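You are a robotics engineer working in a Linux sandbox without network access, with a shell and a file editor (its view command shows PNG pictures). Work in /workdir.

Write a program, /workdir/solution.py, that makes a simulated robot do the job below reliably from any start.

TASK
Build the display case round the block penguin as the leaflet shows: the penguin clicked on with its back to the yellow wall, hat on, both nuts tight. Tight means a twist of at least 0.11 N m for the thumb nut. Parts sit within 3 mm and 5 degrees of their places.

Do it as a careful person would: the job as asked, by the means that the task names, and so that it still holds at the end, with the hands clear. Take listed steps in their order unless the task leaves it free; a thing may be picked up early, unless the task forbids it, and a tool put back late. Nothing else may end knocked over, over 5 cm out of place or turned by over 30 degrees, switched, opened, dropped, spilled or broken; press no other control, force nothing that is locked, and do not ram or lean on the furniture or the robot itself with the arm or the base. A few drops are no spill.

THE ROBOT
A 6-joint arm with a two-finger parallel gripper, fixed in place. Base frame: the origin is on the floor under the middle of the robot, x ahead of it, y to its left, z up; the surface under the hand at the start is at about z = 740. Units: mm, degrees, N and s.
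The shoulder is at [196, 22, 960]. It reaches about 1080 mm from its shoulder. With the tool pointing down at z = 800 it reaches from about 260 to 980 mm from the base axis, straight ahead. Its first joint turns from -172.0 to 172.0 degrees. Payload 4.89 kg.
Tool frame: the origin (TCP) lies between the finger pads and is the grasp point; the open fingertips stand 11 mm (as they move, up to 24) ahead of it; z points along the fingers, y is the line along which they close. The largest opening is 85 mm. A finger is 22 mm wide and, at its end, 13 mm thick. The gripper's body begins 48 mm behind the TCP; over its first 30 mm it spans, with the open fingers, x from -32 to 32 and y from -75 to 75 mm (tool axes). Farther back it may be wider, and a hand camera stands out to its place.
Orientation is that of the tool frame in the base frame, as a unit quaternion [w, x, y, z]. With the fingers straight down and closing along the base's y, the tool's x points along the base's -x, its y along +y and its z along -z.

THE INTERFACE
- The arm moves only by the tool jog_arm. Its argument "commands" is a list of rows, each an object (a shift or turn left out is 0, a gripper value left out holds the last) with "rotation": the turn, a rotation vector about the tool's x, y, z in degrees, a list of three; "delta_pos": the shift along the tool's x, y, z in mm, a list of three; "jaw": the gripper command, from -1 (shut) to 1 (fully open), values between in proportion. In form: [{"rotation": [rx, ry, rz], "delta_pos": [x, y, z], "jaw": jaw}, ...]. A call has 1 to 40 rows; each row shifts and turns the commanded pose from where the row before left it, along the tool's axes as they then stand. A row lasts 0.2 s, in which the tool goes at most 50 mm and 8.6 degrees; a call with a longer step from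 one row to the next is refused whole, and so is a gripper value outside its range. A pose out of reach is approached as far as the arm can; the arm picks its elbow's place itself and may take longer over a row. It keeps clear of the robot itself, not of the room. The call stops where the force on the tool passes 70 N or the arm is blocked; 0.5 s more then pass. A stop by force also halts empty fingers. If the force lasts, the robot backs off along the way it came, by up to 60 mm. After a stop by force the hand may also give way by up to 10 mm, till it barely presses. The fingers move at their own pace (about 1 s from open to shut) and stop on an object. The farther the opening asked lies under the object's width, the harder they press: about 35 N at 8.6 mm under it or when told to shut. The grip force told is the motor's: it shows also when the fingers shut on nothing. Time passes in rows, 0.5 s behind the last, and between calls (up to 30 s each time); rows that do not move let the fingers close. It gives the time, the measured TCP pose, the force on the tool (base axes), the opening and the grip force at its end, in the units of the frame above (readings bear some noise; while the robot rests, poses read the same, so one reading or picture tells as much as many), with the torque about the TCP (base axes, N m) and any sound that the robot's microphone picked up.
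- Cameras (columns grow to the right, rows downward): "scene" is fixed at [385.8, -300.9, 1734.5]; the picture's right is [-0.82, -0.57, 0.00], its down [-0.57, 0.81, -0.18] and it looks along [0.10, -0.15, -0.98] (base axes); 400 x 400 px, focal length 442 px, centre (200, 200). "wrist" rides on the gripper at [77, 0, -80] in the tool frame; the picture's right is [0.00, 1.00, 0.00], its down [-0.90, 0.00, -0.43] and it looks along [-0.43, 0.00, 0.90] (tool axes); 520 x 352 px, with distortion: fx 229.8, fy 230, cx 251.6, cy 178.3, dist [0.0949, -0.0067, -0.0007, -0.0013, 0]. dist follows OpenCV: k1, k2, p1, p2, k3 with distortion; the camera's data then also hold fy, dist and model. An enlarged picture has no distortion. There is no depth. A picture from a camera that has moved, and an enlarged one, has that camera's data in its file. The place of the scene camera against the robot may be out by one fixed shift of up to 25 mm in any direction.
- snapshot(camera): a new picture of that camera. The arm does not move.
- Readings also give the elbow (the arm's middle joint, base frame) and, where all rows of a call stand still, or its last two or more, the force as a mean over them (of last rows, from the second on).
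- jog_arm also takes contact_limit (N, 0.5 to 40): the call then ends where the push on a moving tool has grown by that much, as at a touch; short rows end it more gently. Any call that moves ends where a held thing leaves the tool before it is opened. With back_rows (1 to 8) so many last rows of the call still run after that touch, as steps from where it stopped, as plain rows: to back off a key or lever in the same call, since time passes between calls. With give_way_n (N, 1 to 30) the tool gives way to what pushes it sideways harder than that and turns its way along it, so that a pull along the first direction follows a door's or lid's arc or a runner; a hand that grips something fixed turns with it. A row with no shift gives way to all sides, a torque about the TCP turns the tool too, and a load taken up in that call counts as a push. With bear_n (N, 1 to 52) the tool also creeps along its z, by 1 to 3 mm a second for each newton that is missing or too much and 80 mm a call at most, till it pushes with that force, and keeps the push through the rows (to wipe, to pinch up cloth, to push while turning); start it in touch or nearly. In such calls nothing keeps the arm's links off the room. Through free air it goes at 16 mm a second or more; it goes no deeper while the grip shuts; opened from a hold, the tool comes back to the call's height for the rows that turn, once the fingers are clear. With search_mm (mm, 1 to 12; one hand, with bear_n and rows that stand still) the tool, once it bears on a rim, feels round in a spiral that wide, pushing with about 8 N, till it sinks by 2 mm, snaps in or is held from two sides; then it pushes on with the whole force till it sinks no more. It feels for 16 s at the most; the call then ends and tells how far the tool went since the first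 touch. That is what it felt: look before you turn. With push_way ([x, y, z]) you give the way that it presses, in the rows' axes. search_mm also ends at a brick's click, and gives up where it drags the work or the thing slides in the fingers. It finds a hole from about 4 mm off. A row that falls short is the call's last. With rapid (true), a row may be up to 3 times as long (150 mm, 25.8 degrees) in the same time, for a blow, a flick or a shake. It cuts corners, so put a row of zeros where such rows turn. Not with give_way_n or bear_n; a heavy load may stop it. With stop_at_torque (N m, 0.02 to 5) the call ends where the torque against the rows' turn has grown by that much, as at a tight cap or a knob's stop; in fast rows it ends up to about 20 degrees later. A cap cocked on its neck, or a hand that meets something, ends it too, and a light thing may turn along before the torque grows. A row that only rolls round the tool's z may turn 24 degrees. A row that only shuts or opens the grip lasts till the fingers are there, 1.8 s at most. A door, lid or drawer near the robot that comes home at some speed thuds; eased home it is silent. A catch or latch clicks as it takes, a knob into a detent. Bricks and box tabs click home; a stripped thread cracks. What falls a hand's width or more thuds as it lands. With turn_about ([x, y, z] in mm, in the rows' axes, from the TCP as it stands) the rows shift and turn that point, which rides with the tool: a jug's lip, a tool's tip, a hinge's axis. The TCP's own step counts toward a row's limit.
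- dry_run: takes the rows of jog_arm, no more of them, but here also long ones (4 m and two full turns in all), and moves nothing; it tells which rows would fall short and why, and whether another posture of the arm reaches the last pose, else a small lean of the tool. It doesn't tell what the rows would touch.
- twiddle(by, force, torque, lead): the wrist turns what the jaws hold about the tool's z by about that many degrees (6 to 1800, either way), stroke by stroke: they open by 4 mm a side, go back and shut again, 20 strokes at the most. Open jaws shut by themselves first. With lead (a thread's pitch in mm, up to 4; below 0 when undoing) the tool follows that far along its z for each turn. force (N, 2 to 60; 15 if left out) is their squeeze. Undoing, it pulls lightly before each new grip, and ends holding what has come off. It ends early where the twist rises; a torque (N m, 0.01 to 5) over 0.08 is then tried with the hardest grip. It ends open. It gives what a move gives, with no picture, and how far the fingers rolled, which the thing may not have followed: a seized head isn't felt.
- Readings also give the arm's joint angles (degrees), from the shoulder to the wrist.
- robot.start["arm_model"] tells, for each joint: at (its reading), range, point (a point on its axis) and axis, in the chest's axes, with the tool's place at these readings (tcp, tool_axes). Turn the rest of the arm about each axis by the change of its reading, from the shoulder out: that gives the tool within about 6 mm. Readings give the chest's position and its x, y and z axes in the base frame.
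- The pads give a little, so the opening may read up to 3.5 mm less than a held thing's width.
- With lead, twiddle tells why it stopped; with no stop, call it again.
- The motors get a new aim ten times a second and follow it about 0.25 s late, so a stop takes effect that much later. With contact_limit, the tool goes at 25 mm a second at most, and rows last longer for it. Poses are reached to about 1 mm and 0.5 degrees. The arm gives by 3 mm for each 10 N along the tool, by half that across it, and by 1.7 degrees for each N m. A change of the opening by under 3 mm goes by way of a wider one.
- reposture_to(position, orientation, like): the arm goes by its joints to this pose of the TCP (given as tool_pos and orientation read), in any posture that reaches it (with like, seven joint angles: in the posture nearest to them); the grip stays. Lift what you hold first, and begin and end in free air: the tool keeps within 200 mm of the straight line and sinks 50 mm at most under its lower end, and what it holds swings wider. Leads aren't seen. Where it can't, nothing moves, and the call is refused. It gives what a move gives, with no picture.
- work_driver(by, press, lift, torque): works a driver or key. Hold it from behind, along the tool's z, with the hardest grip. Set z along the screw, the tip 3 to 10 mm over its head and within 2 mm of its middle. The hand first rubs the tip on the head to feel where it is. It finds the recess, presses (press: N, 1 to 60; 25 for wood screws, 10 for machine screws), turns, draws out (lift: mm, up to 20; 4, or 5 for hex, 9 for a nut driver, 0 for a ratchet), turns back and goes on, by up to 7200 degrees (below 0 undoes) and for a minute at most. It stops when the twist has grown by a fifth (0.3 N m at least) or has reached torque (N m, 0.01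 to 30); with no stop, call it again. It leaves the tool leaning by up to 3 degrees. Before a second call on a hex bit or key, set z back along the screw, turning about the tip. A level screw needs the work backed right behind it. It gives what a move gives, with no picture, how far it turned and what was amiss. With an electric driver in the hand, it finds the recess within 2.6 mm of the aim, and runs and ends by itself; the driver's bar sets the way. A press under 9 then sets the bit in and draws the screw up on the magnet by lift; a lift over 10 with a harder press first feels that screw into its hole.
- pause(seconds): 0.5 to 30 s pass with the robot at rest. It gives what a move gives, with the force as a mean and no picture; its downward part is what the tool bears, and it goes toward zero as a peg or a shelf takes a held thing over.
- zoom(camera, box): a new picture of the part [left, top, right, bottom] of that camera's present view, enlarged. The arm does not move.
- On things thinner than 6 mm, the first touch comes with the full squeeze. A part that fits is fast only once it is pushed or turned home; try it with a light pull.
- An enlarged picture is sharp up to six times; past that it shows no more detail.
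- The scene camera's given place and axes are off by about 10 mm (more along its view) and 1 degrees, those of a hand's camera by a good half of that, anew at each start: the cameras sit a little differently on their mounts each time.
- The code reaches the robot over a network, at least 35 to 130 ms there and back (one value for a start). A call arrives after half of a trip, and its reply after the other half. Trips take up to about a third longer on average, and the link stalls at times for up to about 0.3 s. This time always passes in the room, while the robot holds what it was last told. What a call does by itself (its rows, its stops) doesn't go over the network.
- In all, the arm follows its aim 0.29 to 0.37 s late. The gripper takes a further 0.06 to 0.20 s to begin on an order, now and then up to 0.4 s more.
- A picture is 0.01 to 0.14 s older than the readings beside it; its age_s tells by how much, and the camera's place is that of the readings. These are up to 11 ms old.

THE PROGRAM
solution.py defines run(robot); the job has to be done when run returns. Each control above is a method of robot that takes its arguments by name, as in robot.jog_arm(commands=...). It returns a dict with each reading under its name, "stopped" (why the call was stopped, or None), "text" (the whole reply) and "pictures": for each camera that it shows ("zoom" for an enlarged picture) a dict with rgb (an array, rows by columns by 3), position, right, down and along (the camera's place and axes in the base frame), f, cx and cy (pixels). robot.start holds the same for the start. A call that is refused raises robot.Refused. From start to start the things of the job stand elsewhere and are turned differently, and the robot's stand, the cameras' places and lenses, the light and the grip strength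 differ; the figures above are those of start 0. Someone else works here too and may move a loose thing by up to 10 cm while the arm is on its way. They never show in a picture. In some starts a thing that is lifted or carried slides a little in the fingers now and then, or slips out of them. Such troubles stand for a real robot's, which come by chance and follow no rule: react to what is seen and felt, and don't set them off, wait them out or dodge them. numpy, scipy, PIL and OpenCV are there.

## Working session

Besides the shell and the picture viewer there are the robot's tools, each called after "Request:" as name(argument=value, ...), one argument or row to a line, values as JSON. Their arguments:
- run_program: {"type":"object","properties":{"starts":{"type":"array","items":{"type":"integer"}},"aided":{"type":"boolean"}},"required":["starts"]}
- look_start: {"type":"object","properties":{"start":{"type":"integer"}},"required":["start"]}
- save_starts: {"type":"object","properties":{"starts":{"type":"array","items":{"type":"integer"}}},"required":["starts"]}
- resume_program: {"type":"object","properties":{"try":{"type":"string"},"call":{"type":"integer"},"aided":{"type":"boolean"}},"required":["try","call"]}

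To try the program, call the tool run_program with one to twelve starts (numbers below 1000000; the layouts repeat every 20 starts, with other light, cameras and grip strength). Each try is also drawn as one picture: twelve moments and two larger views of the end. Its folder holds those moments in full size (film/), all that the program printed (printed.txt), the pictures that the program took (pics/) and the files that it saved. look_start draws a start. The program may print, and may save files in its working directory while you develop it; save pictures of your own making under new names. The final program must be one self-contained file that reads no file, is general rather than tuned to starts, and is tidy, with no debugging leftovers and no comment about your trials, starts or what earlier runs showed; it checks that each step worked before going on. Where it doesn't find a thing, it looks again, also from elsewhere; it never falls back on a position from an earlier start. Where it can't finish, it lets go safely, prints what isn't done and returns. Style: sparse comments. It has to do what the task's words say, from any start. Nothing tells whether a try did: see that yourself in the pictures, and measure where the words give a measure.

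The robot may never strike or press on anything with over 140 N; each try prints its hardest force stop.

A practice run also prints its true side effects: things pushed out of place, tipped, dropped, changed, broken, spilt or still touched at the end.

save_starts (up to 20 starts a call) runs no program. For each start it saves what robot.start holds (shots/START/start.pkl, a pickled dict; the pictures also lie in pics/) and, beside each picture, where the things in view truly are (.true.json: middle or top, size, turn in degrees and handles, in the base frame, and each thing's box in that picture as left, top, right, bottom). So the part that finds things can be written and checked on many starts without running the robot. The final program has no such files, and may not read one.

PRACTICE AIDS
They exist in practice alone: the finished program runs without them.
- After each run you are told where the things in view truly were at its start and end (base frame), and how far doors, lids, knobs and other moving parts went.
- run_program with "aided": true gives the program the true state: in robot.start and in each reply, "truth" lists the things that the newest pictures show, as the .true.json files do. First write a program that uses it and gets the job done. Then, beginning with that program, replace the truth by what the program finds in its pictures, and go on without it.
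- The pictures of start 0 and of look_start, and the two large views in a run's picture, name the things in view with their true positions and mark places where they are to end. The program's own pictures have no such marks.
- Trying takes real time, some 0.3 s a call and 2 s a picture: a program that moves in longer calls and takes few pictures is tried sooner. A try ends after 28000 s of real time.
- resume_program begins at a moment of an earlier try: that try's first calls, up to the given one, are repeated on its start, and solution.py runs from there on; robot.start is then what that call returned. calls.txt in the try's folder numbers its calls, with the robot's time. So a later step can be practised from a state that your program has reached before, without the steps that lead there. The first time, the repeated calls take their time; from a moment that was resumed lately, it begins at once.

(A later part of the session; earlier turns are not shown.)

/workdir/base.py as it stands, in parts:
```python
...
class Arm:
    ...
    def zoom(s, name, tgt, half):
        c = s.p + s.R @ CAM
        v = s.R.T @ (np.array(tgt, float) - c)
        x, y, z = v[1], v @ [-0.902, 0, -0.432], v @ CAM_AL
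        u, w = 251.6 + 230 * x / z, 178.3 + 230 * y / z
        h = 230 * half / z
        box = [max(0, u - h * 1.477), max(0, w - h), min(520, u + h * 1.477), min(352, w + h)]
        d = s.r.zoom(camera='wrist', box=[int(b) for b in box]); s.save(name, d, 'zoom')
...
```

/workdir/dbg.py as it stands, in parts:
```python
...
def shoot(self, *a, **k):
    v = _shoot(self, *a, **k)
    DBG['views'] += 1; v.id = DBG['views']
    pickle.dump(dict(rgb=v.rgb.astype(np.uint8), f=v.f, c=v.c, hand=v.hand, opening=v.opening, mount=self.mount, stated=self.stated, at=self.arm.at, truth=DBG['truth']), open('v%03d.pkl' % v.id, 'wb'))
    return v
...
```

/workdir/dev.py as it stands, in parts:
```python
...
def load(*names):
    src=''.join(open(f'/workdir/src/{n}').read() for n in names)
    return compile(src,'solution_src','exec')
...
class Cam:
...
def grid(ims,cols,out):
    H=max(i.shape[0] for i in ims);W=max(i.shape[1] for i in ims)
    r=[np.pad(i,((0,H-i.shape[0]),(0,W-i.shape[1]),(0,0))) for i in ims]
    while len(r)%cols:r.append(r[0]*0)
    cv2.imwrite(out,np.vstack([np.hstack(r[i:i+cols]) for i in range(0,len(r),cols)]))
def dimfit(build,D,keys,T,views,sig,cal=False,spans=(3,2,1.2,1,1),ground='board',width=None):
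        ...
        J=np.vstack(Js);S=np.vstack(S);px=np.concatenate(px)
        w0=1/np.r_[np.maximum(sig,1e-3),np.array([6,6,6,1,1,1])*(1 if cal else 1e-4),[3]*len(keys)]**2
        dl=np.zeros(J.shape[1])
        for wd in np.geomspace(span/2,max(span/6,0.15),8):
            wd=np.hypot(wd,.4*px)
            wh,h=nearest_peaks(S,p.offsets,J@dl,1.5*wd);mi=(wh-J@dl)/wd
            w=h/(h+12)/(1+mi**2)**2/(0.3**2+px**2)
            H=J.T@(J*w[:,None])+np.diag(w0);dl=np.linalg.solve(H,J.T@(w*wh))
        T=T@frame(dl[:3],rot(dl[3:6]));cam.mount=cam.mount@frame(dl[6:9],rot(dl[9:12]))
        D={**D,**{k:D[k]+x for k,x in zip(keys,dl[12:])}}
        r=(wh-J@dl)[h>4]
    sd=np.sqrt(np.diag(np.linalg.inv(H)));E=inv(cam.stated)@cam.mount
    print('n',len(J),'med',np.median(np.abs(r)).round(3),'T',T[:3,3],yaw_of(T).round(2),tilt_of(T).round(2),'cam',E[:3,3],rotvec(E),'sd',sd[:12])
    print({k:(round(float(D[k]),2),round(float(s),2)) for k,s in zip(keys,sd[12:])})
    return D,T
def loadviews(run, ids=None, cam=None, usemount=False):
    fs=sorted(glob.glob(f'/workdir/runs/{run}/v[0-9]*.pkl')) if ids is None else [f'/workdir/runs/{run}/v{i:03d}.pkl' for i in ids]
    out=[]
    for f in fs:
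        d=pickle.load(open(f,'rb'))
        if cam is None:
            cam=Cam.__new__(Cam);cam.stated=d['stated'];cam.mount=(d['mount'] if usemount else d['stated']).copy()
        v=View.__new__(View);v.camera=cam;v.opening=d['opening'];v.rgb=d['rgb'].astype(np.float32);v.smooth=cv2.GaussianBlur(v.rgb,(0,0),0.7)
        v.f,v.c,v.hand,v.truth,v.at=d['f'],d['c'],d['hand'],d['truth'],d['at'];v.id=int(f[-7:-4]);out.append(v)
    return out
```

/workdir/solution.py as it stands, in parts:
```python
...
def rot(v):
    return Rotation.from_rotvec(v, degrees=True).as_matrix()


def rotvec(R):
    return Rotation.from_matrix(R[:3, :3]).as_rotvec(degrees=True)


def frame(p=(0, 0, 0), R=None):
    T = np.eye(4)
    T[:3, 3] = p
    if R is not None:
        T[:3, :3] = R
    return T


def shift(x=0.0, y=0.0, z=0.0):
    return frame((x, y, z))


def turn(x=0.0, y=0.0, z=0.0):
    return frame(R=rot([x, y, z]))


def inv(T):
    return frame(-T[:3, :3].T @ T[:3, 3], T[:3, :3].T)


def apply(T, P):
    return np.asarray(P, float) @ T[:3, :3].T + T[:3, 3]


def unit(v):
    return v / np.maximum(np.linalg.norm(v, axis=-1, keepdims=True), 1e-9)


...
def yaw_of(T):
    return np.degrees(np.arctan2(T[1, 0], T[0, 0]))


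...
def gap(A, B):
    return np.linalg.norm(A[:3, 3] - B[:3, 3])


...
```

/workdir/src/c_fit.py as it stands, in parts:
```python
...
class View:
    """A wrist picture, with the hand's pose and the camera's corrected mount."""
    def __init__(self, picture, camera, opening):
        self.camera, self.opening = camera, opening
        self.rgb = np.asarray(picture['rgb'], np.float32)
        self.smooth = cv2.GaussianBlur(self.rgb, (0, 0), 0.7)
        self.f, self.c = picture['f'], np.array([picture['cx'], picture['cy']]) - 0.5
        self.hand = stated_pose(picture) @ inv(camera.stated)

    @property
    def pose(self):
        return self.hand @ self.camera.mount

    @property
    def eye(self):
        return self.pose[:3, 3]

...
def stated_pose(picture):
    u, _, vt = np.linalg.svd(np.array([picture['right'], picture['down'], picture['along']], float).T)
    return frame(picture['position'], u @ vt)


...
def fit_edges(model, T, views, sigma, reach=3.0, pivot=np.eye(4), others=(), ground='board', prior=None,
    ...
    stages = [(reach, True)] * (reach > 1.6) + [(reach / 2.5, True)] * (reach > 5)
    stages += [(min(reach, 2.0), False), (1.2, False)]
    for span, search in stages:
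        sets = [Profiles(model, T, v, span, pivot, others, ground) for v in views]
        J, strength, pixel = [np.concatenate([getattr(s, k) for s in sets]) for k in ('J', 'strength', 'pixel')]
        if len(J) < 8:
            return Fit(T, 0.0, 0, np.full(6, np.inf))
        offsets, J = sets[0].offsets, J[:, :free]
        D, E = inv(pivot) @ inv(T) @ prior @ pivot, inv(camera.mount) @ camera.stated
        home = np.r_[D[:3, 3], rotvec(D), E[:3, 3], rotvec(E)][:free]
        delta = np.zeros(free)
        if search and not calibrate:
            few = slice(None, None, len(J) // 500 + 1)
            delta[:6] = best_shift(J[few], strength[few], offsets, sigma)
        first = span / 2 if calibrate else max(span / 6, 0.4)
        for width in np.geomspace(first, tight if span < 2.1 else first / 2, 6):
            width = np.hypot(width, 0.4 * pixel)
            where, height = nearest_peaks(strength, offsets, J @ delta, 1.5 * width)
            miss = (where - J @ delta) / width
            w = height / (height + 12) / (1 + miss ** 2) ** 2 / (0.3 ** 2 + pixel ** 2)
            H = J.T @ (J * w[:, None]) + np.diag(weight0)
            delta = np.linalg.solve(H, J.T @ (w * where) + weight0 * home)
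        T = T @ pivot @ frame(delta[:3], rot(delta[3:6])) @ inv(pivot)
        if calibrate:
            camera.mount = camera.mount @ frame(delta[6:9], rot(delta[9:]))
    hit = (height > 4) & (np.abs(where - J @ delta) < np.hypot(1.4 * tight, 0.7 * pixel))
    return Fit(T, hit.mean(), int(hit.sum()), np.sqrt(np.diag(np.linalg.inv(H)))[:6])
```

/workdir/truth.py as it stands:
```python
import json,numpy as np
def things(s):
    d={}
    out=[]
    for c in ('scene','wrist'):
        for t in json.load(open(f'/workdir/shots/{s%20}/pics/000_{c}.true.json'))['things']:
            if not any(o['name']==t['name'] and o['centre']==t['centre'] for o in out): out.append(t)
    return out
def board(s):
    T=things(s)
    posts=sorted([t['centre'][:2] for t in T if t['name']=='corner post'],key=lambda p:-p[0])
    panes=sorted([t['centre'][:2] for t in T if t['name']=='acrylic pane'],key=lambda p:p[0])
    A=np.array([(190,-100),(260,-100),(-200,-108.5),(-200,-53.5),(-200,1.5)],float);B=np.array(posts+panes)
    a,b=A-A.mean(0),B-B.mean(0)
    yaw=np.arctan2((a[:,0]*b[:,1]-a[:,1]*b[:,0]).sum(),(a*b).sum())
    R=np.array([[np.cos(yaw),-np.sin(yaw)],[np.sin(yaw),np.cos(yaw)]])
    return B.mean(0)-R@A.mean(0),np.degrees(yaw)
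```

View /workdir/v/m1.png

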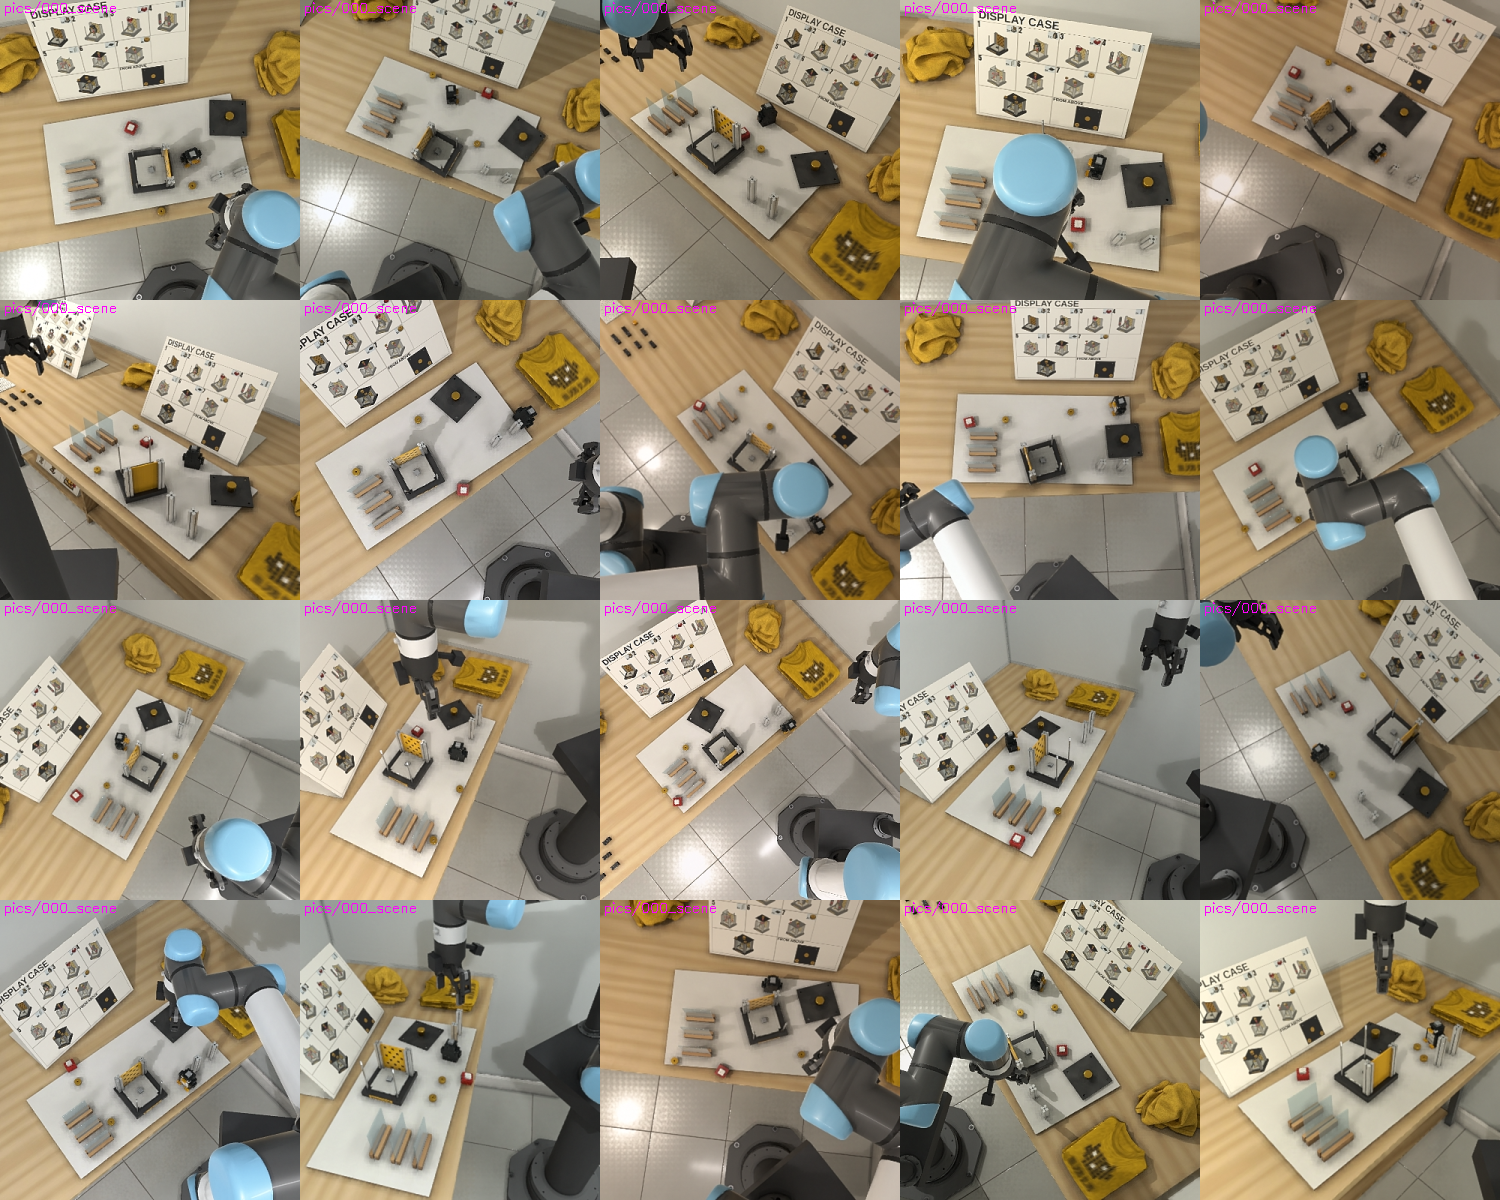

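```bash
cd /workdir; cp -r src src_old; cat > src/e_arm.py <<'E'


# ---------------------------------------------------------------- the arm and its camera

DOWN = frame(R=np.diag([-1.0, 1.0, -1.0]))
WRIST_BACK, WRIST_RANGE = 242.0, 166.0


class Failed(Exception):
    pass


def facing(p, heading, pitch=0.0):
    """The hand pointing down with its camera looking along heading; pitch raises the view."""
    return shift(*p) @ turn(z=heading) @ DOWN @ turn(y=-pitch)


def raised(T, dz):
    return shift(z=dz) @ T


def lean_of(T):
    return np.degrees(np.arccos(np.clip(-T[2, 2], -1, 1)))


def jaw_for(opening):
    return float(np.clip(opening / 42.5 - 1, -1, 1))


class Arm:
    def __init__(self, robot):
        self.robot = robot
        self.read(robot.start)
        self.aim = self.at.copy()
        model = robot.start['arm_model']
        self.pivot = np.array(model['point'][0][:2])
        self.side = (np.array(model['tcp'][:2]) - self.pivot) @ model['axis'][1][:2]

    def read(self, reply):
        w, x, y, z = reply['orientation']
        self.at = frame(reply['tool_pos'], Rotation.from_quat([x, y, z, w]).as_matrix())
        self.opening, self.stopped = reply['grip_width'], reply['stopped']
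        self.force = np.array(reply.get('mean force', reply['force']))
        self.heard = str(reply.get('heard') or '')
        return reply

    def unrolled(self, p, way):
        """The hand at p, pointing that way, with the last joint at zero."""
        x, y = (p - WRIST_BACK * way)[:2] - self.pivot
        angle = np.arctan2(y, x) - np.arcsin(np.clip(self.side / np.hypot(x, y), -1, 1))
        across = unit(np.cross([-np.sin(angle), np.cos(angle), 0], way))
        return frame(p, np.c_[across, np.cross(way, across), way])

    def roll(self, T):
        return yaw_of(inv(self.unrolled(T[:3, 3], T[:3, 2])) @ T)

    def reaches(self, T):
        wrist = apply(T, [0, 0, -WRIST_BACK])
        return abs(self.roll(T)) < WRIST_RANGE and 300 < np.hypot(*wrist[:2]) < 950

    def rows(self, start, goal, step):
        """Rows along a straight line, on which the last joint keeps within its range."""
        ends = np.array([[*T[:3, 3], *T[:3, 2], self.roll(T)] for T in (start, goal)])
        for count in itertools.count(int(max(gap(start, goal) / step, np.ptp(ends[:, 6]) / 12)) + 1):
            poses = [self.unrolled(s[:3], unit(s[3:6])) @ turn(z=s[6]) for s in np.linspace(*ends, count + 1)]
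            steps = [inv(a) @ b for a, b in zip(poses, poses[1:])]
            if max(np.linalg.norm(rotvec(D)) for D in steps) < 8.4:
                return [dict(delta_pos=D[:3, 3].tolist(), rotation=rotvec(D).tolist()) for D in steps]

    def move(self, *poses, step=40.0, settle=1, opening=None, **options):
        """Goes through the poses; False if the arm was stopped on the way."""
        rows = [row for a, b in zip((self.aim, *poses), poses) for row in self.rows(a, b, step)]
        rows += [{}] * settle
        if opening is not None:
            rows[0]['jaw'] = jaw_for(opening)
        heard = ''
        for i in range(0, len(rows), 40):
            self.read(self.robot.jog_arm(commands=rows[i:i + 40], **options))
            heard += self.heard
            if self.stopped:
                break
        self.heard = heard
        self.aim = self.at.copy() if self.stopped or 'bear_n' in options else poses[-1].copy()
        return not self.stopped

    def grip(self, opening):
        self.read(self.robot.jog_arm(commands=[dict(jaw=jaw_for(opening)), {}, {}]))


class Camera:
    """The wrist camera: on_hand is its stated mount, error what calibration adds to that."""

    def __init__(self, robot, arm):
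        self.robot, self.arm = robot, arm
        self.lens = robot.start['pictures']['wrist']
        self.on_hand, self.readings = inv(arm.at) @ stated_pose(self.lens), 1
        self.error = np.eye(4)

    @property
    def mount(self):
        return self.on_hand @ self.error

    def pose_for(self, target, distance, heading, pitch=0.0):
        """The hand's pose that puts the target on the camera's axis."""
        T = facing((0, 0, 0), heading, pitch)
        return shift(*(target - apply(T @ self.mount, [0, 0, distance]))) @ T

    def shoot(self, points=None, margin=6.0):
        """An enlarged picture that takes in these points, or the whole view."""
        lens, arm = self.lens, self.arm
        size = np.array(lens['rgb'].shape[1::-1], float)
        low, high = 0 * size, size
        if points is not None:
            X = apply(inv(arm.at @ self.mount), points)
            X[:, 2] = np.maximum(X[:, 2], 20)
            xy = X[:, :2] / X[:, 2:]
            r2 = np.minimum((xy ** 2).sum(1, keepdims=True), 2)
            uv = xy * (1 + lens['dist'][0] * r2 + lens['dist'][1] * r2 ** 2) * lens['f'] + [lens['cx'], lens['cy']]
            pad = margin * lens['f'] / X[:, 2:]
            low, high = np.clip((uv - pad).min(0), 0, size), np.clip((uv + pad).max(0), 0, size)
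        half = size / 2 * np.clip(((high - low) / size).max(), 1 / 6, 0.96)
        middle = np.clip((low + high) / 2, half, size - half)
        reply = self.robot.zoom(camera='wrist', box=[int(round(v)) for v in (*(middle - half), *(middle + half))])
        view = View(reply['pictures']['zoom'], self, arm.opening)
        if self.readings < 12:
            self.readings += 1
            D = inv(view.hand) @ arm.at
            self.on_hand = frame(-D[:3, 3] / self.readings, rot(-rotvec(D) / self.readings)) @ self.on_hand
        arm.aim = view.hand  # a picture tells the hand's pose more finely than the arm's readings do
        return view
E
python - <<'E'
s=open('/workdir/src/c_fit.py').read()
s=s.replace("""        self.hand = stated_pose(picture) @ inv(camera.stated)

    @property
    def pose(self):
        return self.hand @ self.camera.mount
""","""        self.stated = stated_pose(picture)

    @property
    def hand(self):
        return self.stated @ inv(self.camera.on_hand)

    @property
    def pose(self):
        return self.stated @ self.camera.error
""")
s=s.replace("inv(camera.mount) @ camera.stated","inv(camera.error)").replace("camera.mount = camera.mount @ frame","camera.error = camera.error @ frame")
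open('/workdir/src/c_fit.py','w').write(s)
s=open('/workdir/dbg.py').read()
s=s.replace("hand=v.hand, opening=v.opening, mount=self.mount, stated=self.stated,","S=v.stated, opening=v.opening, on_hand=self.on_hand, error=self.error,")
open('/workdir/dbg.py','w').write(s)
s=open('/workdir/dev.py').read()
i=s.index('def loadviews')
s=s[:i]+'''def loadviews(run, ids=None, cam=None, usemount=False):
    fs=sorted(glob.glob(f'/workdir/runs/{run}/v[0-9]*.pkl')) if ids is None else [f'/workdir/runs/{run}/v{i:03d}.pkl' for i in ids]
    out=[]
    for f in fs:
        d=pickle.load(open(f,'rb'))
        if 'S' not in d: d.update(S=d['hand']@d['stated'],on_hand=d['stated'],error=inv(d['stated'])@d['mount'])
        if cam is None: cam=Cam.__new__(Cam)
        cam.on_hand=d['on_hand'];cam.error=d['error'] if usemount else np.eye(4)
        if 'jpg' in d: d['rgb']=cv2.imdecode(d['jpg'],1)
        S=d['S'];v=View(dict(rgb=d['rgb'],f=d['f'],cx=d['c'][0]+.5,cy=d['c'][1]+.5,position=S[:3,3],right=S[:3,0],down=S[:3,1],along=S[:3,2]),cam,d['opening'])
        v.truth,v.at=d['truth'],d['at'];v.id=int(f[-7:-4]);out.append(v)
    return out
'''
s=s.replace("cam.mount=cam.mount@","cam.error=cam.error@").replace("E=inv(cam.stated)@cam.mount","E=cam.error")
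open('/workdir/dev.py','w').write(s)
from truth import *
tab=[([t for t in things(s) if t['name']=='case plinth'][0]['centre'][:2],board(s)[0].round(1).tolist(),round(float(board(s)[1]),2)) for s in range(20)]
open('/workdir/t_boards.py','w').write('BOARDS = %r\n'%tab)
E
cat > t8.py <<'E'
def run(robot):
    a = Arm(robot); cam = Camera(robot, a)
    print('roll', a.roll(a.at), robot.start['joint angles'])
    pl = [t for t in robot.start['truth'] if t['name'] == 'case plinth'][0]['centre'][:2]
    _, b, yaw = min(BOARDS, key=lambda r: np.hypot(*(np.array(r[0]) - pl)))
    B = shift(*b, 748) @ turn(z=yaw)
    s = robot.start['pictures']['scene']
    C = s['position'] + s['along'] * (740 - s['position'][2]) / s['along'][2]
    h = np.degrees(np.arctan2(C[1], C[0]))
    a.move(cam.pose_for(C, 480, h, -14), opening=0); cam.shoot()
    for x in (-200, 0, 200):
        a.move(cam.pose_for(apply(B, [x, 30, 0]), 350, yaw + 90, -14)); cam.shoot()
    print('roll', a.roll(a.at), a.reply['joint angles'] if hasattr(a, 'reply') else robot.pause(seconds=.5)['joint angles'])
E
cat src/{a_geom,b_models,c_fit,e_arm}.py t_boards.py t8.py dbg.py > solution.py; df -h /workdir | tail -1
```

```text
/dev/vda        252G  1.6G   80G   2% /
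```

Request:
run_program(
  starts=[20,21,22,23,24,25,26,27,28,29],
  aided=true,
)

```text
start 20: the program ran to its end; ended at 11 s after 9 calls; force stops 0; side effects: none; picture: runs/015_start20/film.png
truly, at the start (base frame, mm): case plinth middle [463.0, -407.0, 815.0], turned 133.0 degrees; corner post middle [296.0, -499.0, 798.0], turned -135.0 degrees; corner post middle [246.0, -548.0, 798.0], turned -135.0 degrees; acrylic pane middle [567.0, -218.0, 797.0], turned -135.0 degrees; acrylic pane middle [606.0, -257.0, 797.0], turned -135.0 degrees; acrylic pane middle [644.0, -296.0, 797.0], turned -135.0 degrees; case lid middle [361.0, -682.0, 761.0], turned -147.0 degrees; block penguin middle [386.0, -505.0, 786.0], turned -123.0 degrees; red bobble hat middle [589.0, -480.0, 760.0], turned 12.0 degrees; thumb nut middle [370.0, -326.0, 747.0], turned 141.0 degrees; thumb nut middle [337.0, -440.0, 755.0], turned -36.0 degrees; case work board middle [501.0, -436.0, 754.0], turned -135.0 degrees
truly, at the end (base frame, mm): case plinth middle [463.0, -407.0, 815.0], turned 133.0 degrees; corner post middle [296.0, -499.0, 798.0], turned -135.0 degrees; corner post middle [246.0, -548.0, 798.0], turned -135.0 degrees; acrylic pane middle [567.0, -218.0, 797.0], turned -135.0 degrees; acrylic pane middle [606.0, -257.0, 797.0], turned -135.0 degrees; acrylic pane middle [644.0, -296.0, 797.0], turned -135.0 degrees; case lid middle [361.0, -682.0, 761.0], turned -147.0 degrees; block penguin middle [386.0, -505.0, 786.0], turned -123.0 degrees; red bobble hat middle [589.0, -480.0, 760.0], turned 12.0 degrees; thumb nut middle [370.0, -326.0, 747.0], turned 141.0 degrees; thumb nut middle [337.0, -440.0, 755.0], turned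 -36.0 degrees; case work board middle [501.0, -436.0, 754.0], turned -135.0 degrees; folded yellow t-shirt middle [117.0, -760.0, 771.0], turned -134.0 degrees; folded yellow t-shirt middle [127.0, -764.0, 750.0], turned -136.0 degrees; case leaflet middle [747.0, -634.0, 873.0], turned -136.0 degrees; crumpled yellow t-shirt middle [319.0, -938.0, 773.0]
roll -78.55235371800633 [-78.5, 1.9, 0.0, 98.4, 100.3, 90.0, -78.5]
[  9 11s]     pause {'seconds': 0.5} -> - [372.3, -586.5, 999.3] F [0.06, -0.19, 0.05] M [-0.03, 0.01, -0.03] w 0.0 24.0 
roll -25.10263207842371 [-71.2, 31.8, 0.0, 67.7, 86.9, 96.5, -25.0]
cpu 0.13497551899999993

start 21: the program ran to its end; ended at 10 s after 9 calls; force stops 0; side effects: none; picture: runs/015_start21/film.png
truly, at the start (base frame, mm): case plinth middle [467.0, -387.0, 815.0], turned -56.0 degrees; corner post middle [345.0, -496.0, 798.0], turned -139.0 degrees; corner post middle [292.0, -542.0, 798.0], turned -139.0 degrees; acrylic pane middle [634.0, -234.0, 797.0], turned -139.0 degrees; acrylic pane middle [670.0, -275.0, 797.0], turned -139.0 degrees; acrylic pane middle [706.0, -317.0, 797.0], turned -139.0 degrees; case lid middle [390.0, -664.0, 761.0], turned 116.0 degrees; block penguin middle [627.0, -518.0, 786.0], turned -21.0 degrees; red bobble hat middle [586.0, -636.0, 757.0], turned 130.0 degrees; thumb nut middle [437.0, -519.0, 755.0], turned 51.0 degrees; thumb nut middle [731.0, -491.0, 755.0], turned -18.0 degrees; case work board middle [554.0, -447.0, 754.0], turned -139.0 degrees
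truly, at the end (base frame, mm): case plinth middle [467.0, -387.0, 815.0], turned -56.0 degrees; corner post middle [345.0, -496.0, 798.0], turned -139.0 degrees; corner post middle [292.0, -542.0, 798.0], turned -139.0 degrees; acrylic pane middle [634.0, -234.0, 797.0], turned -139.0 degrees; acrylic pane middle [670.0, -275.0, 797.0], turned -139.0 degrees; acrylic pane middle [706.0, -317.0, 797.0], turned -139.0 degrees; case lid middle [390.0, -664.0, 761.0], turned 116.0 degrees; block penguin middle [627.0, -518.0, 786.0], turned -21.0 degrees; red bobble hat middle [586.0, -636.0, 757.0], turned 130.0 degrees; thumb nut middle [437.0, -519.0, 755.0], turned 51.0 degrees; thumb nut middle [731.0, -491.0, 755.0], turned -18.0 degrees; case work board middle [554.0, -447.0, 754.0], turned -139.0 degrees; folded yellow t-shirt middle [187.0, -760.0, 771.0], turned -134.0 degrees; folded yellow t-shirt middle [197.0, -764.0, 750.0], turned -136.0 degrees; case leaflet middle [776.0, -671.0, 873.0], turned -138.0 degrees; crumpled yellow t-shirt middle [389.0, -938.0, 773.0]
roll -66.47948743618015 [-66.5, -10.6, 0.0, 109.2, 98.6, 90.0, -66.5]
[  9 10s]     pause {'seconds': 0.5} -> - [412.4, -590.2, 997.5] F [0.17, -0.1, -0.06] M [-0.01, -0.01, 0.03] w 0.0 35.5 
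roll -19.440926494930338 [-68.7, 35.6, 0.0, 61.8, 84.1, 94.7, -19.4]
cpu 0.12662511499999995

start 22: the program ran to its end; ended at 11 s after 9 calls; force stops 0; side effects: none; picture: runs/015_start22/film.png
truly, at the start (base frame, mm): case plinth middle [500.0, -394.0, 815.0], turned -135.0 degrees; corner post middle [334.0, -497.0, 798.0], turned -135.0 degrees; corner post middle [285.0, -547.0, 798.0], turned -135.0 degrees; acrylic pane middle [603.0, -214.0, 797.0], turned -135.0 degrees; acrylic pane middle [642.0, -253.0, 797.0], turned -135.0 degrees; acrylic pane middle [681.0, -292.0, 797.0], turned -135.0 degrees; case lid middle [429.0, -683.0, 761.0], turned -173.0 degrees; block penguin middle [622.0, -554.0, 786.0], turned 116.0 degrees; red bobble hat middle [558.0, -477.0, 760.0], turned 30.0 degrees; thumb nut middle [498.0, -530.0, 755.0], turned 16.0 degrees; thumb nut middle [725.0, -233.0, 755.0], turned -129.0 degrees; folded yellow t-shirt middle [188.0, -760.0, 771.0], turned -134.0 degrees; folded yellow t-shirt middle [197.0, -764.0, 750.0], turned -136.0 degrees; case work board middle [539.0, -433.0, 754.0], turned -135.0 degrees
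truly, at the end (base frame, mm): case plinth middle [500.0, -394.0, 815.0], turned -135.0 degrees; corner post middle [334.0, -497.0, 798.0], turned -135.0 degrees; corner post middle [285.0, -547.0, 798.0], turned -135.0 degrees; acrylic pane middle [603.0, -214.0, 797.0], turned -135.0 degrees; acrylic pane middle [642.0, -253.0, 797.0], turned -135.0 degrees; acrylic pane middle [681.0, -292.0, 797.0], turned -135.0 degrees; case lid middle [429.0, -683.0, 761.0], turned -173.0 degrees; block penguin middle [622.0, -554.0, 786.0], turned 116.0 degrees; red bobble hat middle [558.0, -477.0, 760.0], turned 30.0 degrees; thumb nut middle [498.0, -530.0, 755.0], turned 16.0 degrees; thumb nut middle [725.0, -233.0, 755.0], turned -129.0 degrees; case work board middle [539.0, -433.0, 754.0], turned -135.0 degrees; folded yellow t-shirt middle [188.0, -760.0, 771.0], turned -134.0 degrees; case leaflet middle [695.0, -749.0, 873.0], turned -130.0 degrees; folded yellow t-shirt middle [197.0, -764.0, 750.0], turned -136.0 degrees; crumpled yellow t-shirt middle [390.0, -938.0, 773.0]
roll -85.63470980574584 [-85.6, 4.9, 0.0, 103.7, 108.6, 90.0, -85.6]
[  9 11s]     pause {'seconds': 0.5} -> - [410.4, -587.0, 997.0] F [0.17, 0.07, 0.19] M [0.02, 0.01, 0.01] w 0.0 27.8 
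roll -23.35883929500995 [-68.4, 34.8, 0.0, 63.2, 85.1, 95.6, -23.3]
cpu 0.13807437999999994

start 23: the program ran to its end; ended at 11 s after 9 calls; force stops 0; side effects: none; picture: runs/015_start23/film.png
truly, at the start (base frame, mm): case plinth middle [637.0, -474.0, 815.0], turned 93.0 degrees; corner post middle [365.0, -496.0, 798.0], turned -135.0 degrees; corner post middle [315.0, -546.0, 798.0], turned -135.0 degrees; acrylic pane middle [636.0, -216.0, 797.0], turned -135.0 degrees; acrylic pane middle [675.0, -256.0, 797.0], turned -135.0 degrees; acrylic pane middle [714.0, -295.0, 797.0], turned -135.0 degrees; case lid middle [427.0, -658.0, 761.0], turned 147.0 degrees; block penguin middle [540.0, -577.0, 786.0], turned 126.0 degrees; red bobble hat middle [452.0, -448.0, 760.0], turned -132.0 degrees; thumb nut middle [500.0, -302.0, 755.0], turned -59.0 degrees; thumb nut middle [424.0, -396.0, 755.0], turned 48.0 degrees; case work board middle [570.0, -434.0, 754.0], turned -135.0 degrees
truly, at the end (base frame, mm): case plinth middle [637.0, -474.0, 815.0], turned 93.0 degrees; corner post middle [365.0, -496.0, 798.0], turned -135.0 degrees; corner post middle [315.0, -546.0, 798.0], turned -135.0 degrees; acrylic pane middle [636.0, -216.0, 797.0], turned -135.0 degrees; acrylic pane middle [675.0, -256.0, 797.0], turned -135.0 degrees; acrylic pane middle [714.0, -295.0, 797.0], turned -135.0 degrees; case lid middle [427.0, -658.0, 761.0], turned 147.0 degrees; block penguin middle [540.0, -577.0, 786.0], turned 126.0 degrees; red bobble hat middle [452.0, -448.0, 760.0], turned -132.0 degrees; thumb nut middle [500.0, -302.0, 755.0], turned -59.0 degrees; thumb nut middle [424.0, -396.0, 755.0], turned 48.0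 degrees; case work board middle [570.0, -434.0, 754.0], turned -135.0 degrees; folded yellow t-shirt middle [188.0, -760.0, 771.0], turned -134.0 degrees; case leaflet middle [781.0, -632.0, 873.0], turned -138.0 degrees; folded yellow t-shirt middle [197.0, -764.0, 750.0], turned -136.0 degrees; crumpled yellow t-shirt middle [390.0, -938.0, 773.0]
roll -60.29864432017817 [-60.3, -9.3, 0.0, 107.6, 98.3, 90.0, -60.3]
[  9 10s]     pause {'seconds': 0.5} -> - [438.8, -584.2, 996.5] F [-0.04, -0.14, -0.19] M [-0.01, -0.02, -0.01] w 0.1 22.5 
roll -20.112875804046308 [-66.4, 36.8, 0.0, 59.9, 83.6, 94.9, -20.1]
cpu 0.14412406600000005

start 24: the program ran to its end; ended at 10 s after 9 calls; force stops 0; side effects: none; picture: runs/015_start24/film.png
truly, at the start (base frame, mm): case plinth middle [477.0, -371.0, 815.0], turned -69.0 degrees; corner post middle [284.0, -515.0, 798.0], turned -135.0 degrees; corner post middle [235.0, -564.0, 798.0], turned -135.0 degrees; acrylic pane middle [555.0, -234.0, 797.0], turned -135.0 degrees; acrylic pane middle [594.0, -273.0, 797.0], turned -135.0 degrees; acrylic pane middle [633.0, -312.0, 797.0], turned -135.0 degrees; case lid middle [454.0, -619.0, 761.0], turned 32.0 degrees; block penguin middle [352.0, -490.0, 786.0], turned -67.0 degrees; red bobble hat middle [709.0, -317.0, 760.0], turned -135.0 degrees; thumb nut middle [594.0, -474.0, 755.0], turned -137.0 degrees; thumb nut middle [710.0, -438.0, 755.0], turned -4.0 degrees; case work board middle [490.0, -452.0, 754.0], turned -135.0 degrees; folded yellow t-shirt middle [117.0, -760.0, 771.0], turned -134.0 degrees; folded yellow t-shirt middle [127.0, -764.0, 750.0], turned -136.0 degrees
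truly, at the end (base frame, mm): case plinth middle [477.0, -371.0, 815.0], turned -69.0 degrees; corner post middle [284.0, -515.0, 798.0], turned -135.0 degrees; corner post middle [235.0, -564.0, 798.0], turned -135.0 degrees; acrylic pane middle [555.0, -234.0, 797.0], turned -135.0 degrees; acrylic pane middle [594.0, -273.0, 797.0], turned -135.0 degrees; acrylic pane middle [633.0, -312.0, 797.0], turned -135.0 degrees; case lid middle [454.0, -619.0, 761.0], turned 32.0 degrees; block penguin middle [352.0, -490.0, 786.0], turned -67.0 degrees; red bobble hat middle [709.0, -317.0, 760.0], turned -135.0 degrees; thumb nut middle [594.0, -474.0, 755.0], turned -137.0 degrees; thumb nut middle [710.0, -438.0, 755.0], turned -4.0 degrees; case work board middle [490.0, -452.0, 754.0], turned -135.0 degrees; case leaflet middle [657.0, -687.0, 873.0], turned -138.0 degrees; folded yellow t-shirt middle [117.0, -760.0, 771.0], turned -134.0 degrees; folded yellow t-shirt middle [127.0, -764.0, 750.0], turned -136.0 degrees; crumpled yellow t-shirt middle [319.0, -938.0, 773.0]
roll -84.86094818584093 [-84.9, -0.5, 0.0, 103.9, 103.3, 90.0, -84.9]
[  9 10s]     pause {'seconds': 0.5} -> - [356.4, -603.6, 993.5] F [0.04, -0.04, 0.32] M [-0.01, 0.02, 0.01] w 0.1 20.5 
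roll -27.127426961144483 [-73.0, 33.0, 0.0, 66.8, 87.4, 96.4, -27.1]
cpu 0.13609923299999993

start 25: the program ran to its end; ended at 11 s after 9 calls; force stops 0; side effects: none; picture: runs/015_start25/film.png
truly, at the start (base frame, mm): case plinth middle [410.0, -269.0, 815.0], turned 107.0 degrees; corner post middle [276.0, -348.0, 798.0], turned -136.0 degrees; corner post middle [225.0, -396.0, 798.0], turned -136.0 degrees; acrylic pane middle [552.0, -73.0, 797.0], turned -136.0 degrees; acrylic pane middle [590.0, -113.0, 797.0], turned -136.0 degrees; acrylic pane middle [628.0, -153.0, 797.0], turned -136.0 degrees; case lid middle [372.0, -528.0, 761.0], turned 83.0 degrees; block penguin middle [488.0, -434.0, 786.0], turned 69.0 degrees; red bobble hat middle [592.0, -289.0, 760.0], turned -42.0 degrees; thumb nut middle [678.0, -252.0, 755.0], turned 56.0 degrees; thumb nut middle [466.0, -136.0, 755.0], turned 157.0 degrees; case leaflet middle [694.0, -486.0, 873.0], turned -134.0 degrees; case work board middle [482.0, -289.0, 754.0], turned -136.0 degrees
truly, at the end (base frame, mm): case plinth middle [410.0, -269.0, 815.0], turned 107.0 degrees; corner post middle [276.0, -348.0, 798.0], turned -136.0 degrees; corner post middle [225.0, -396.0, 798.0], turned -136.0 degrees; acrylic pane middle [552.0, -73.0, 797.0], turned -136.0 degrees; acrylic pane middle [590.0, -113.0, 797.0], turned -136.0 degrees; acrylic pane middle [628.0, -153.0, 797.0], turned -136.0 degrees; case lid middle [372.0, -528.0, 761.0], turned 83.0 degrees; block penguin middle [488.0, -434.0, 786.0], turned 69.0 degrees; red bobble hat middle [592.0, -289.0, 760.0], turned -42.0 degrees; thumb nut middle [678.0, -252.0, 755.0], turned 56.0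 degrees; thumb nut middle [466.0, -136.0, 755.0], turned 157.0 degrees; case work board middle [482.0, -289.0, 754.0], turned -136.0 degrees; folded yellow t-shirt middle [117.0, -618.0, 771.0], turned -134.0 degrees; folded yellow t-shirt middle [127.0, -623.0, 750.0], turned -136.0 degrees; case leaflet middle [694.0, -486.0, 873.0], turned -134.0 degrees; crumpled yellow t-shirt middle [319.0, -796.0, 773.0]
roll -62.96441350740073 [-63.0, 7.6, 0.0, 87.4, 95.0, 90.0, -63.0]
[  9 11s]     pause {'seconds': 0.5} -> - [351.3, -437.4, 992.6] F [-0.05, 0.17, -0.11] M [-0.02, 0.0, -0.02] w 0.1 16.8 
roll -21.884745267039797 [-68.6, 13.3, 0.0, 95.2, 95.6, 95.2, -21.8]
cpu 0.13741079099999998

start 26: the program ran to its end; ended at 12 s after 9 calls; force stops 0; side effects: none; picture: runs/015_start26/film.png
truly, at the start (base frame, mm): case plinth middle [570.0, -435.0, 815.0], turned -143.0 degrees; corner post middle [354.0, -562.0, 798.0], turned -137.0 degrees; corner post middle [303.0, -609.0, 798.0], turned -137.0 degrees; acrylic pane middle [635.0, -291.0, 797.0], turned -137.0 degrees; acrylic pane middle [672.0, -331.0, 797.0], turned -137.0 degrees; acrylic pane middle [710.0, -372.0, 797.0], turned -137.0 degrees; case lid middle [493.0, -689.0, 761.0], turned 57.0 degrees; block penguin middle [269.0, -657.0, 782.0], turned -49.0 degrees; red bobble hat middle [428.0, -406.0, 758.0], turned 7.0 degrees; thumb nut middle [753.0, -409.0, 755.0], turned -50.0 degrees; thumb nut middle [598.0, -598.0, 755.0], turned -85.0 degrees
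truly, at the end (base frame, mm): case plinth middle [570.0, -435.0, 815.0], turned -143.0 degrees; corner post middle [354.0, -562.0, 798.0], turned -137.0 degrees; corner post middle [303.0, -609.0, 798.0], turned -137.0 degrees; acrylic pane middle [635.0, -291.0, 797.0], turned -137.0 degrees; acrylic pane middle [672.0, -331.0, 797.0], turned -137.0 degrees; acrylic pane middle [710.0, -372.0, 797.0], turned -137.0 degrees; case lid middle [493.0, -689.0, 761.0], turned 57.0 degrees; block penguin middle [269.0, -657.0, 782.0], turned -49.0 degrees; red bobble hat middle [428.0, -406.0, 758.0], turned 7.0 degrees; thumb nut middle [753.0, -409.0, 755.0], turned -50.0 degrees; thumb nut middle [598.0, -598.0, 755.0], turned -85.0 degrees; case work board middle [562.0, -506.0, 754.0], turned -137.0 degrees; case leaflet middle [743.0, -758.0, 873.0], turned -134.0 degrees; folded yellow t-shirt middle [188.0, -831.0, 771.0], turned -134.0 degrees; folded yellow t-shirt middle [197.0, -835.0, 750.0], turned -136.0 degrees; crumpled yellow t-shirt middle [390.0, -1008.0, 773.0]
roll -14.510060423011113 [-14.5, -1.1, 0.0, 96.2, 95.1, 90.0, -14.5]
[  9 12s]     pause {'seconds': 0.5} -> - [426.1, -653.2, 997.1] F [-0.01, 0.35, -0.02] M [0.01, -0.02, -0.01] w 0.1 27.7 
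roll -21.3375653220017 [-69.3, 45.9, 0.0, 44.2, 77.1, 95.2, -21.4]
cpu 0.13704822800000005

start 27: the program ran to its end; ended at 11 s after 9 calls; force stops 0; side effects: none; picture: runs/015_start27/film.png
truly, at the start (base frame, mm): case plinth middle [422.0, -308.0, 815.0], turned -124.0 degrees; corner post middle [240.0, -399.0, 798.0], turned -137.0 degrees; corner post middle [189.0, -446.0, 798.0], turned -137.0 degrees; acrylic pane middle [519.0, -126.0, 797.0], turned -137.0 degrees; acrylic pane middle [556.0, -166.0, 797.0], turned -137.0 degrees; acrylic pane middle [594.0, -207.0, 797.0], turned -137.0 degrees; case lid middle [365.0, -513.0, 761.0], turned -138.0 degrees; block penguin middle [224.0, -535.0, 786.0], turned 30.0 degrees; red bobble hat middle [604.0, -103.0, 760.0], turned 159.0 degrees; thumb nut middle [684.0, -250.0, 755.0], turned -84.0 degrees; thumb nut middle [548.0, -362.0, 755.0], turned 18.0 degrees; case work board middle [447.0, -342.0, 754.0], turned -137.0 degrees
truly, at the end (base frame, mm): case plinth middle [422.0, -308.0, 815.0], turned -124.0 degrees; corner post middle [240.0, -399.0, 798.0], turned -137.0 degrees; corner post middle [189.0, -446.0, 798.0], turned -137.0 degrees; acrylic pane middle [519.0, -126.0, 797.0], turned -137.0 degrees; acrylic pane middle [556.0, -166.0, 797.0], turned -137.0 degrees; acrylic pane middle [594.0, -207.0, 797.0], turned -137.0 degrees; case lid middle [365.0, -513.0, 761.0], turned -138.0 degrees; block penguin middle [224.0, -535.0, 786.0], turned 30.0 degrees; red bobble hat middle [604.0, -103.0, 760.0], turned 159.0 degrees; thumb nut middle [684.0, -250.0, 755.0], turned -84.0 degrees; thumb nut middle [548.0, -362.0, 755.0], turned 18.0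 degrees; case work board middle [447.0, -342.0, 754.0], turned -137.0 degrees; folded yellow t-shirt middle [81.0, -654.0, 771.0], turned -134.0 degrees; folded yellow t-shirt middle [91.0, -658.0, 750.0], turned -136.0 degrees; case leaflet middle [643.0, -587.0, 873.0], turned -129.0 degrees; crumpled yellow t-shirt middle [284.0, -832.0, 773.0]
roll -34.90436132709836 [-34.9, -16.8, 0.0, 118.1, 101.2, 90.0, -34.9]
[  9 11s]     pause {'seconds': 0.5} -> - [308.2, -489.6, 996.9] F [0.31, -0.19, 0.37] M [0.02, 0.03, 0.01] w 0.0 17.2 
roll -26.57322609500292 [-74.3, 16.2, 0.0, 90.8, 94.4, 96.5, -26.7]
cpu 0.13318321599999994

start 28: the program ran to its end; ended at 10 s after 9 calls; force stops 0; side effects: none; picture: runs/015_start28/film.png
truly, at the start (base frame, mm): case plinth middle [434.0, -372.0, 815.0], turned -30.0 degrees; corner post middle [284.0, -489.0, 798.0], turned -138.0 degrees; corner post middle [232.0, -537.0, 798.0], turned -138.0 degrees; acrylic pane middle [566.0, -220.0, 797.0], turned -138.0 degrees; acrylic pane middle [603.0, -261.0, 797.0], turned -138.0 degrees; acrylic pane middle [640.0, -301.0, 797.0], turned -138.0 degrees; case lid middle [285.0, -615.0, 761.0], turned 47.0 degrees; block penguin middle [379.0, -687.0, 786.0], turned 149.0 degrees; red bobble hat middle [709.0, -301.0, 760.0], turned -30.0 degrees; thumb nut middle [484.0, -566.0, 755.0], turned 136.0 degrees; thumb nut middle [627.0, -392.0, 755.0], turned -130.0 degrees; case work board middle [492.0, -435.0, 754.0], turned -138.0 degrees
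truly, at the end (base frame, mm): case plinth middle [434.0, -372.0, 815.0], turned -30.0 degrees; corner post middle [284.0, -489.0, 798.0], turned -138.0 degrees; corner post middle [232.0, -537.0, 798.0], turned -138.0 degrees; acrylic pane middle [566.0, -220.0, 797.0], turned -138.0 degrees; acrylic pane middle [603.0, -261.0, 797.0], turned -138.0 degrees; acrylic pane middle [640.0, -301.0, 797.0], turned -138.0 degrees; case lid middle [285.0, -615.0, 761.0], turned 47.0 degrees; block penguin middle [379.0, -687.0, 786.0], turned 149.0 degrees; red bobble hat middle [709.0, -301.0, 760.0], turned -30.0 degrees; thumb nut middle [484.0, -566.0, 755.0], turned 136.0 degrees; thumb nut middle [627.0, -392.0, 755.0], turned -130.0 degrees; case work board middle [492.0, -435.0, 754.0], turned -138.0 degrees; case leaflet middle [622.0, -738.0, 873.0], turned -137.0 degrees; folded yellow t-shirt middle [117.0, -760.0, 771.0], turned -134.0 degrees; folded yellow t-shirt middle [127.0, -764.0, 750.0], turned -136.0 degrees; crumpled yellow t-shirt middle [319.0, -938.0, 773.0]
roll -65.6083518276601 [-65.6, -6.9, 0.0, 106.6, 99.7, 90.0, -65.6]
[  9 10s]     pause {'seconds': 0.5} -> - [354.5, -582.6, 996.6] F [-0.12, 0.13, 0.01] M [0.0, 0.01, -0.02] w 0.0 26.9 
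roll -24.561540934034067 [-72.7, 30.4, 0.0, 70.4, 87.8, 96.2, -24.6]
cpu 0.13533831000000007

start 29: the program ran to its end; ended at 11 s after 9 calls; force stops 0; side effects: none; picture: runs/015_start29/film.png
truly, at the start (base frame, mm): case plinth middle [413.0, -454.0, 815.0], turned -48.0 degrees; corner post middle [310.0, -546.0, 798.0], turned -134.0 degrees; corner post middle [261.0, -596.0, 798.0], turned -134.0 degrees; acrylic pane middle [576.0, -261.0, 797.0], turned -134.0 degrees; acrylic pane middle [615.0, -299.0, 797.0], turned -134.0 degrees; acrylic pane middle [655.0, -338.0, 797.0], turned -134.0 degrees; case lid middle [460.0, -687.0, 761.0], turned -49.0 degrees; block penguin middle [413.0, -794.0, 786.0], turned -70.0 degrees; red bobble hat middle [695.0, -405.0, 760.0], turned -132.0 degrees; thumb nut middle [668.0, -212.0, 755.0], turned -90.0 degrees; thumb nut middle [512.0, -277.0, 755.0], turned -124.0 degrees; case work board middle [514.0, -480.0, 754.0], turned -134.0 degrees
truly, at the end (base frame, mm): case plinth middle [413.0, -454.0, 815.0], turned -48.0 degrees; corner post middle [310.0, -546.0, 798.0], turned -134.0 degrees; corner post middle [261.0, -596.0, 798.0], turned -134.0 degrees; acrylic pane middle [576.0, -261.0, 797.0], turned -134.0 degrees; acrylic pane middle [615.0, -299.0, 797.0], turned -134.0 degrees; acrylic pane middle [655.0, -338.0, 797.0], turned -134.0 degrees; case lid middle [460.0, -687.0, 761.0], turned -49.0 degrees; block penguin middle [413.0, -794.0, 786.0], turned -70.0 degrees; red bobble hat middle [695.0, -405.0, 760.0], turned -132.0 degrees; thumb nut middle [668.0, -212.0, 755.0], turned -90.0 degrees; thumb nut middle [512.0, -277.0, 755.0], turned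 -124.0 degrees; case work board middle [514.0, -480.0, 754.0], turned -134.0 degrees; folded yellow t-shirt middle [152.0, -795.0, 771.0], turned -134.0 degrees; folded yellow t-shirt middle [162.0, -799.0, 750.0], turned -136.0 degrees; case leaflet middle [715.0, -704.0, 873.0], turned -134.0 degrees; crumpled yellow t-shirt middle [354.0, -973.0, 773.0]
roll -76.12466437756521 [-76.1, 10.6, 0.0, 84.8, 95.3, 90.0, -76.1]
[  9 11s]     pause {'seconds': 0.5} -> - [386.1, -634.2, 995.5] F [-0.28, 0.07, 0.08] M [-0.01, 0.01, 0.05] w 0.0 18.2 
roll -26.53970349406127 [-71.4, 39.3, 0.0, 56.1, 83.0, 96.5, -26.5]
cpu 0.12933429099999993
```

```bash
cd /workdir; python - <<'E'
exec(open('dev.py').read())
ims=[]
for s in (20,21,26,27,29):
    ims+=[cv2.resize(v.rgb[:,:,::-1].astype(np.uint8),None,fx=.8,fy=.8,interpolation=cv2.INTER_AREA) for v in loadviews(f'015_start{s}')]
grid(ims,4,'v/m1.png')
E
```

```text
(no output)
```

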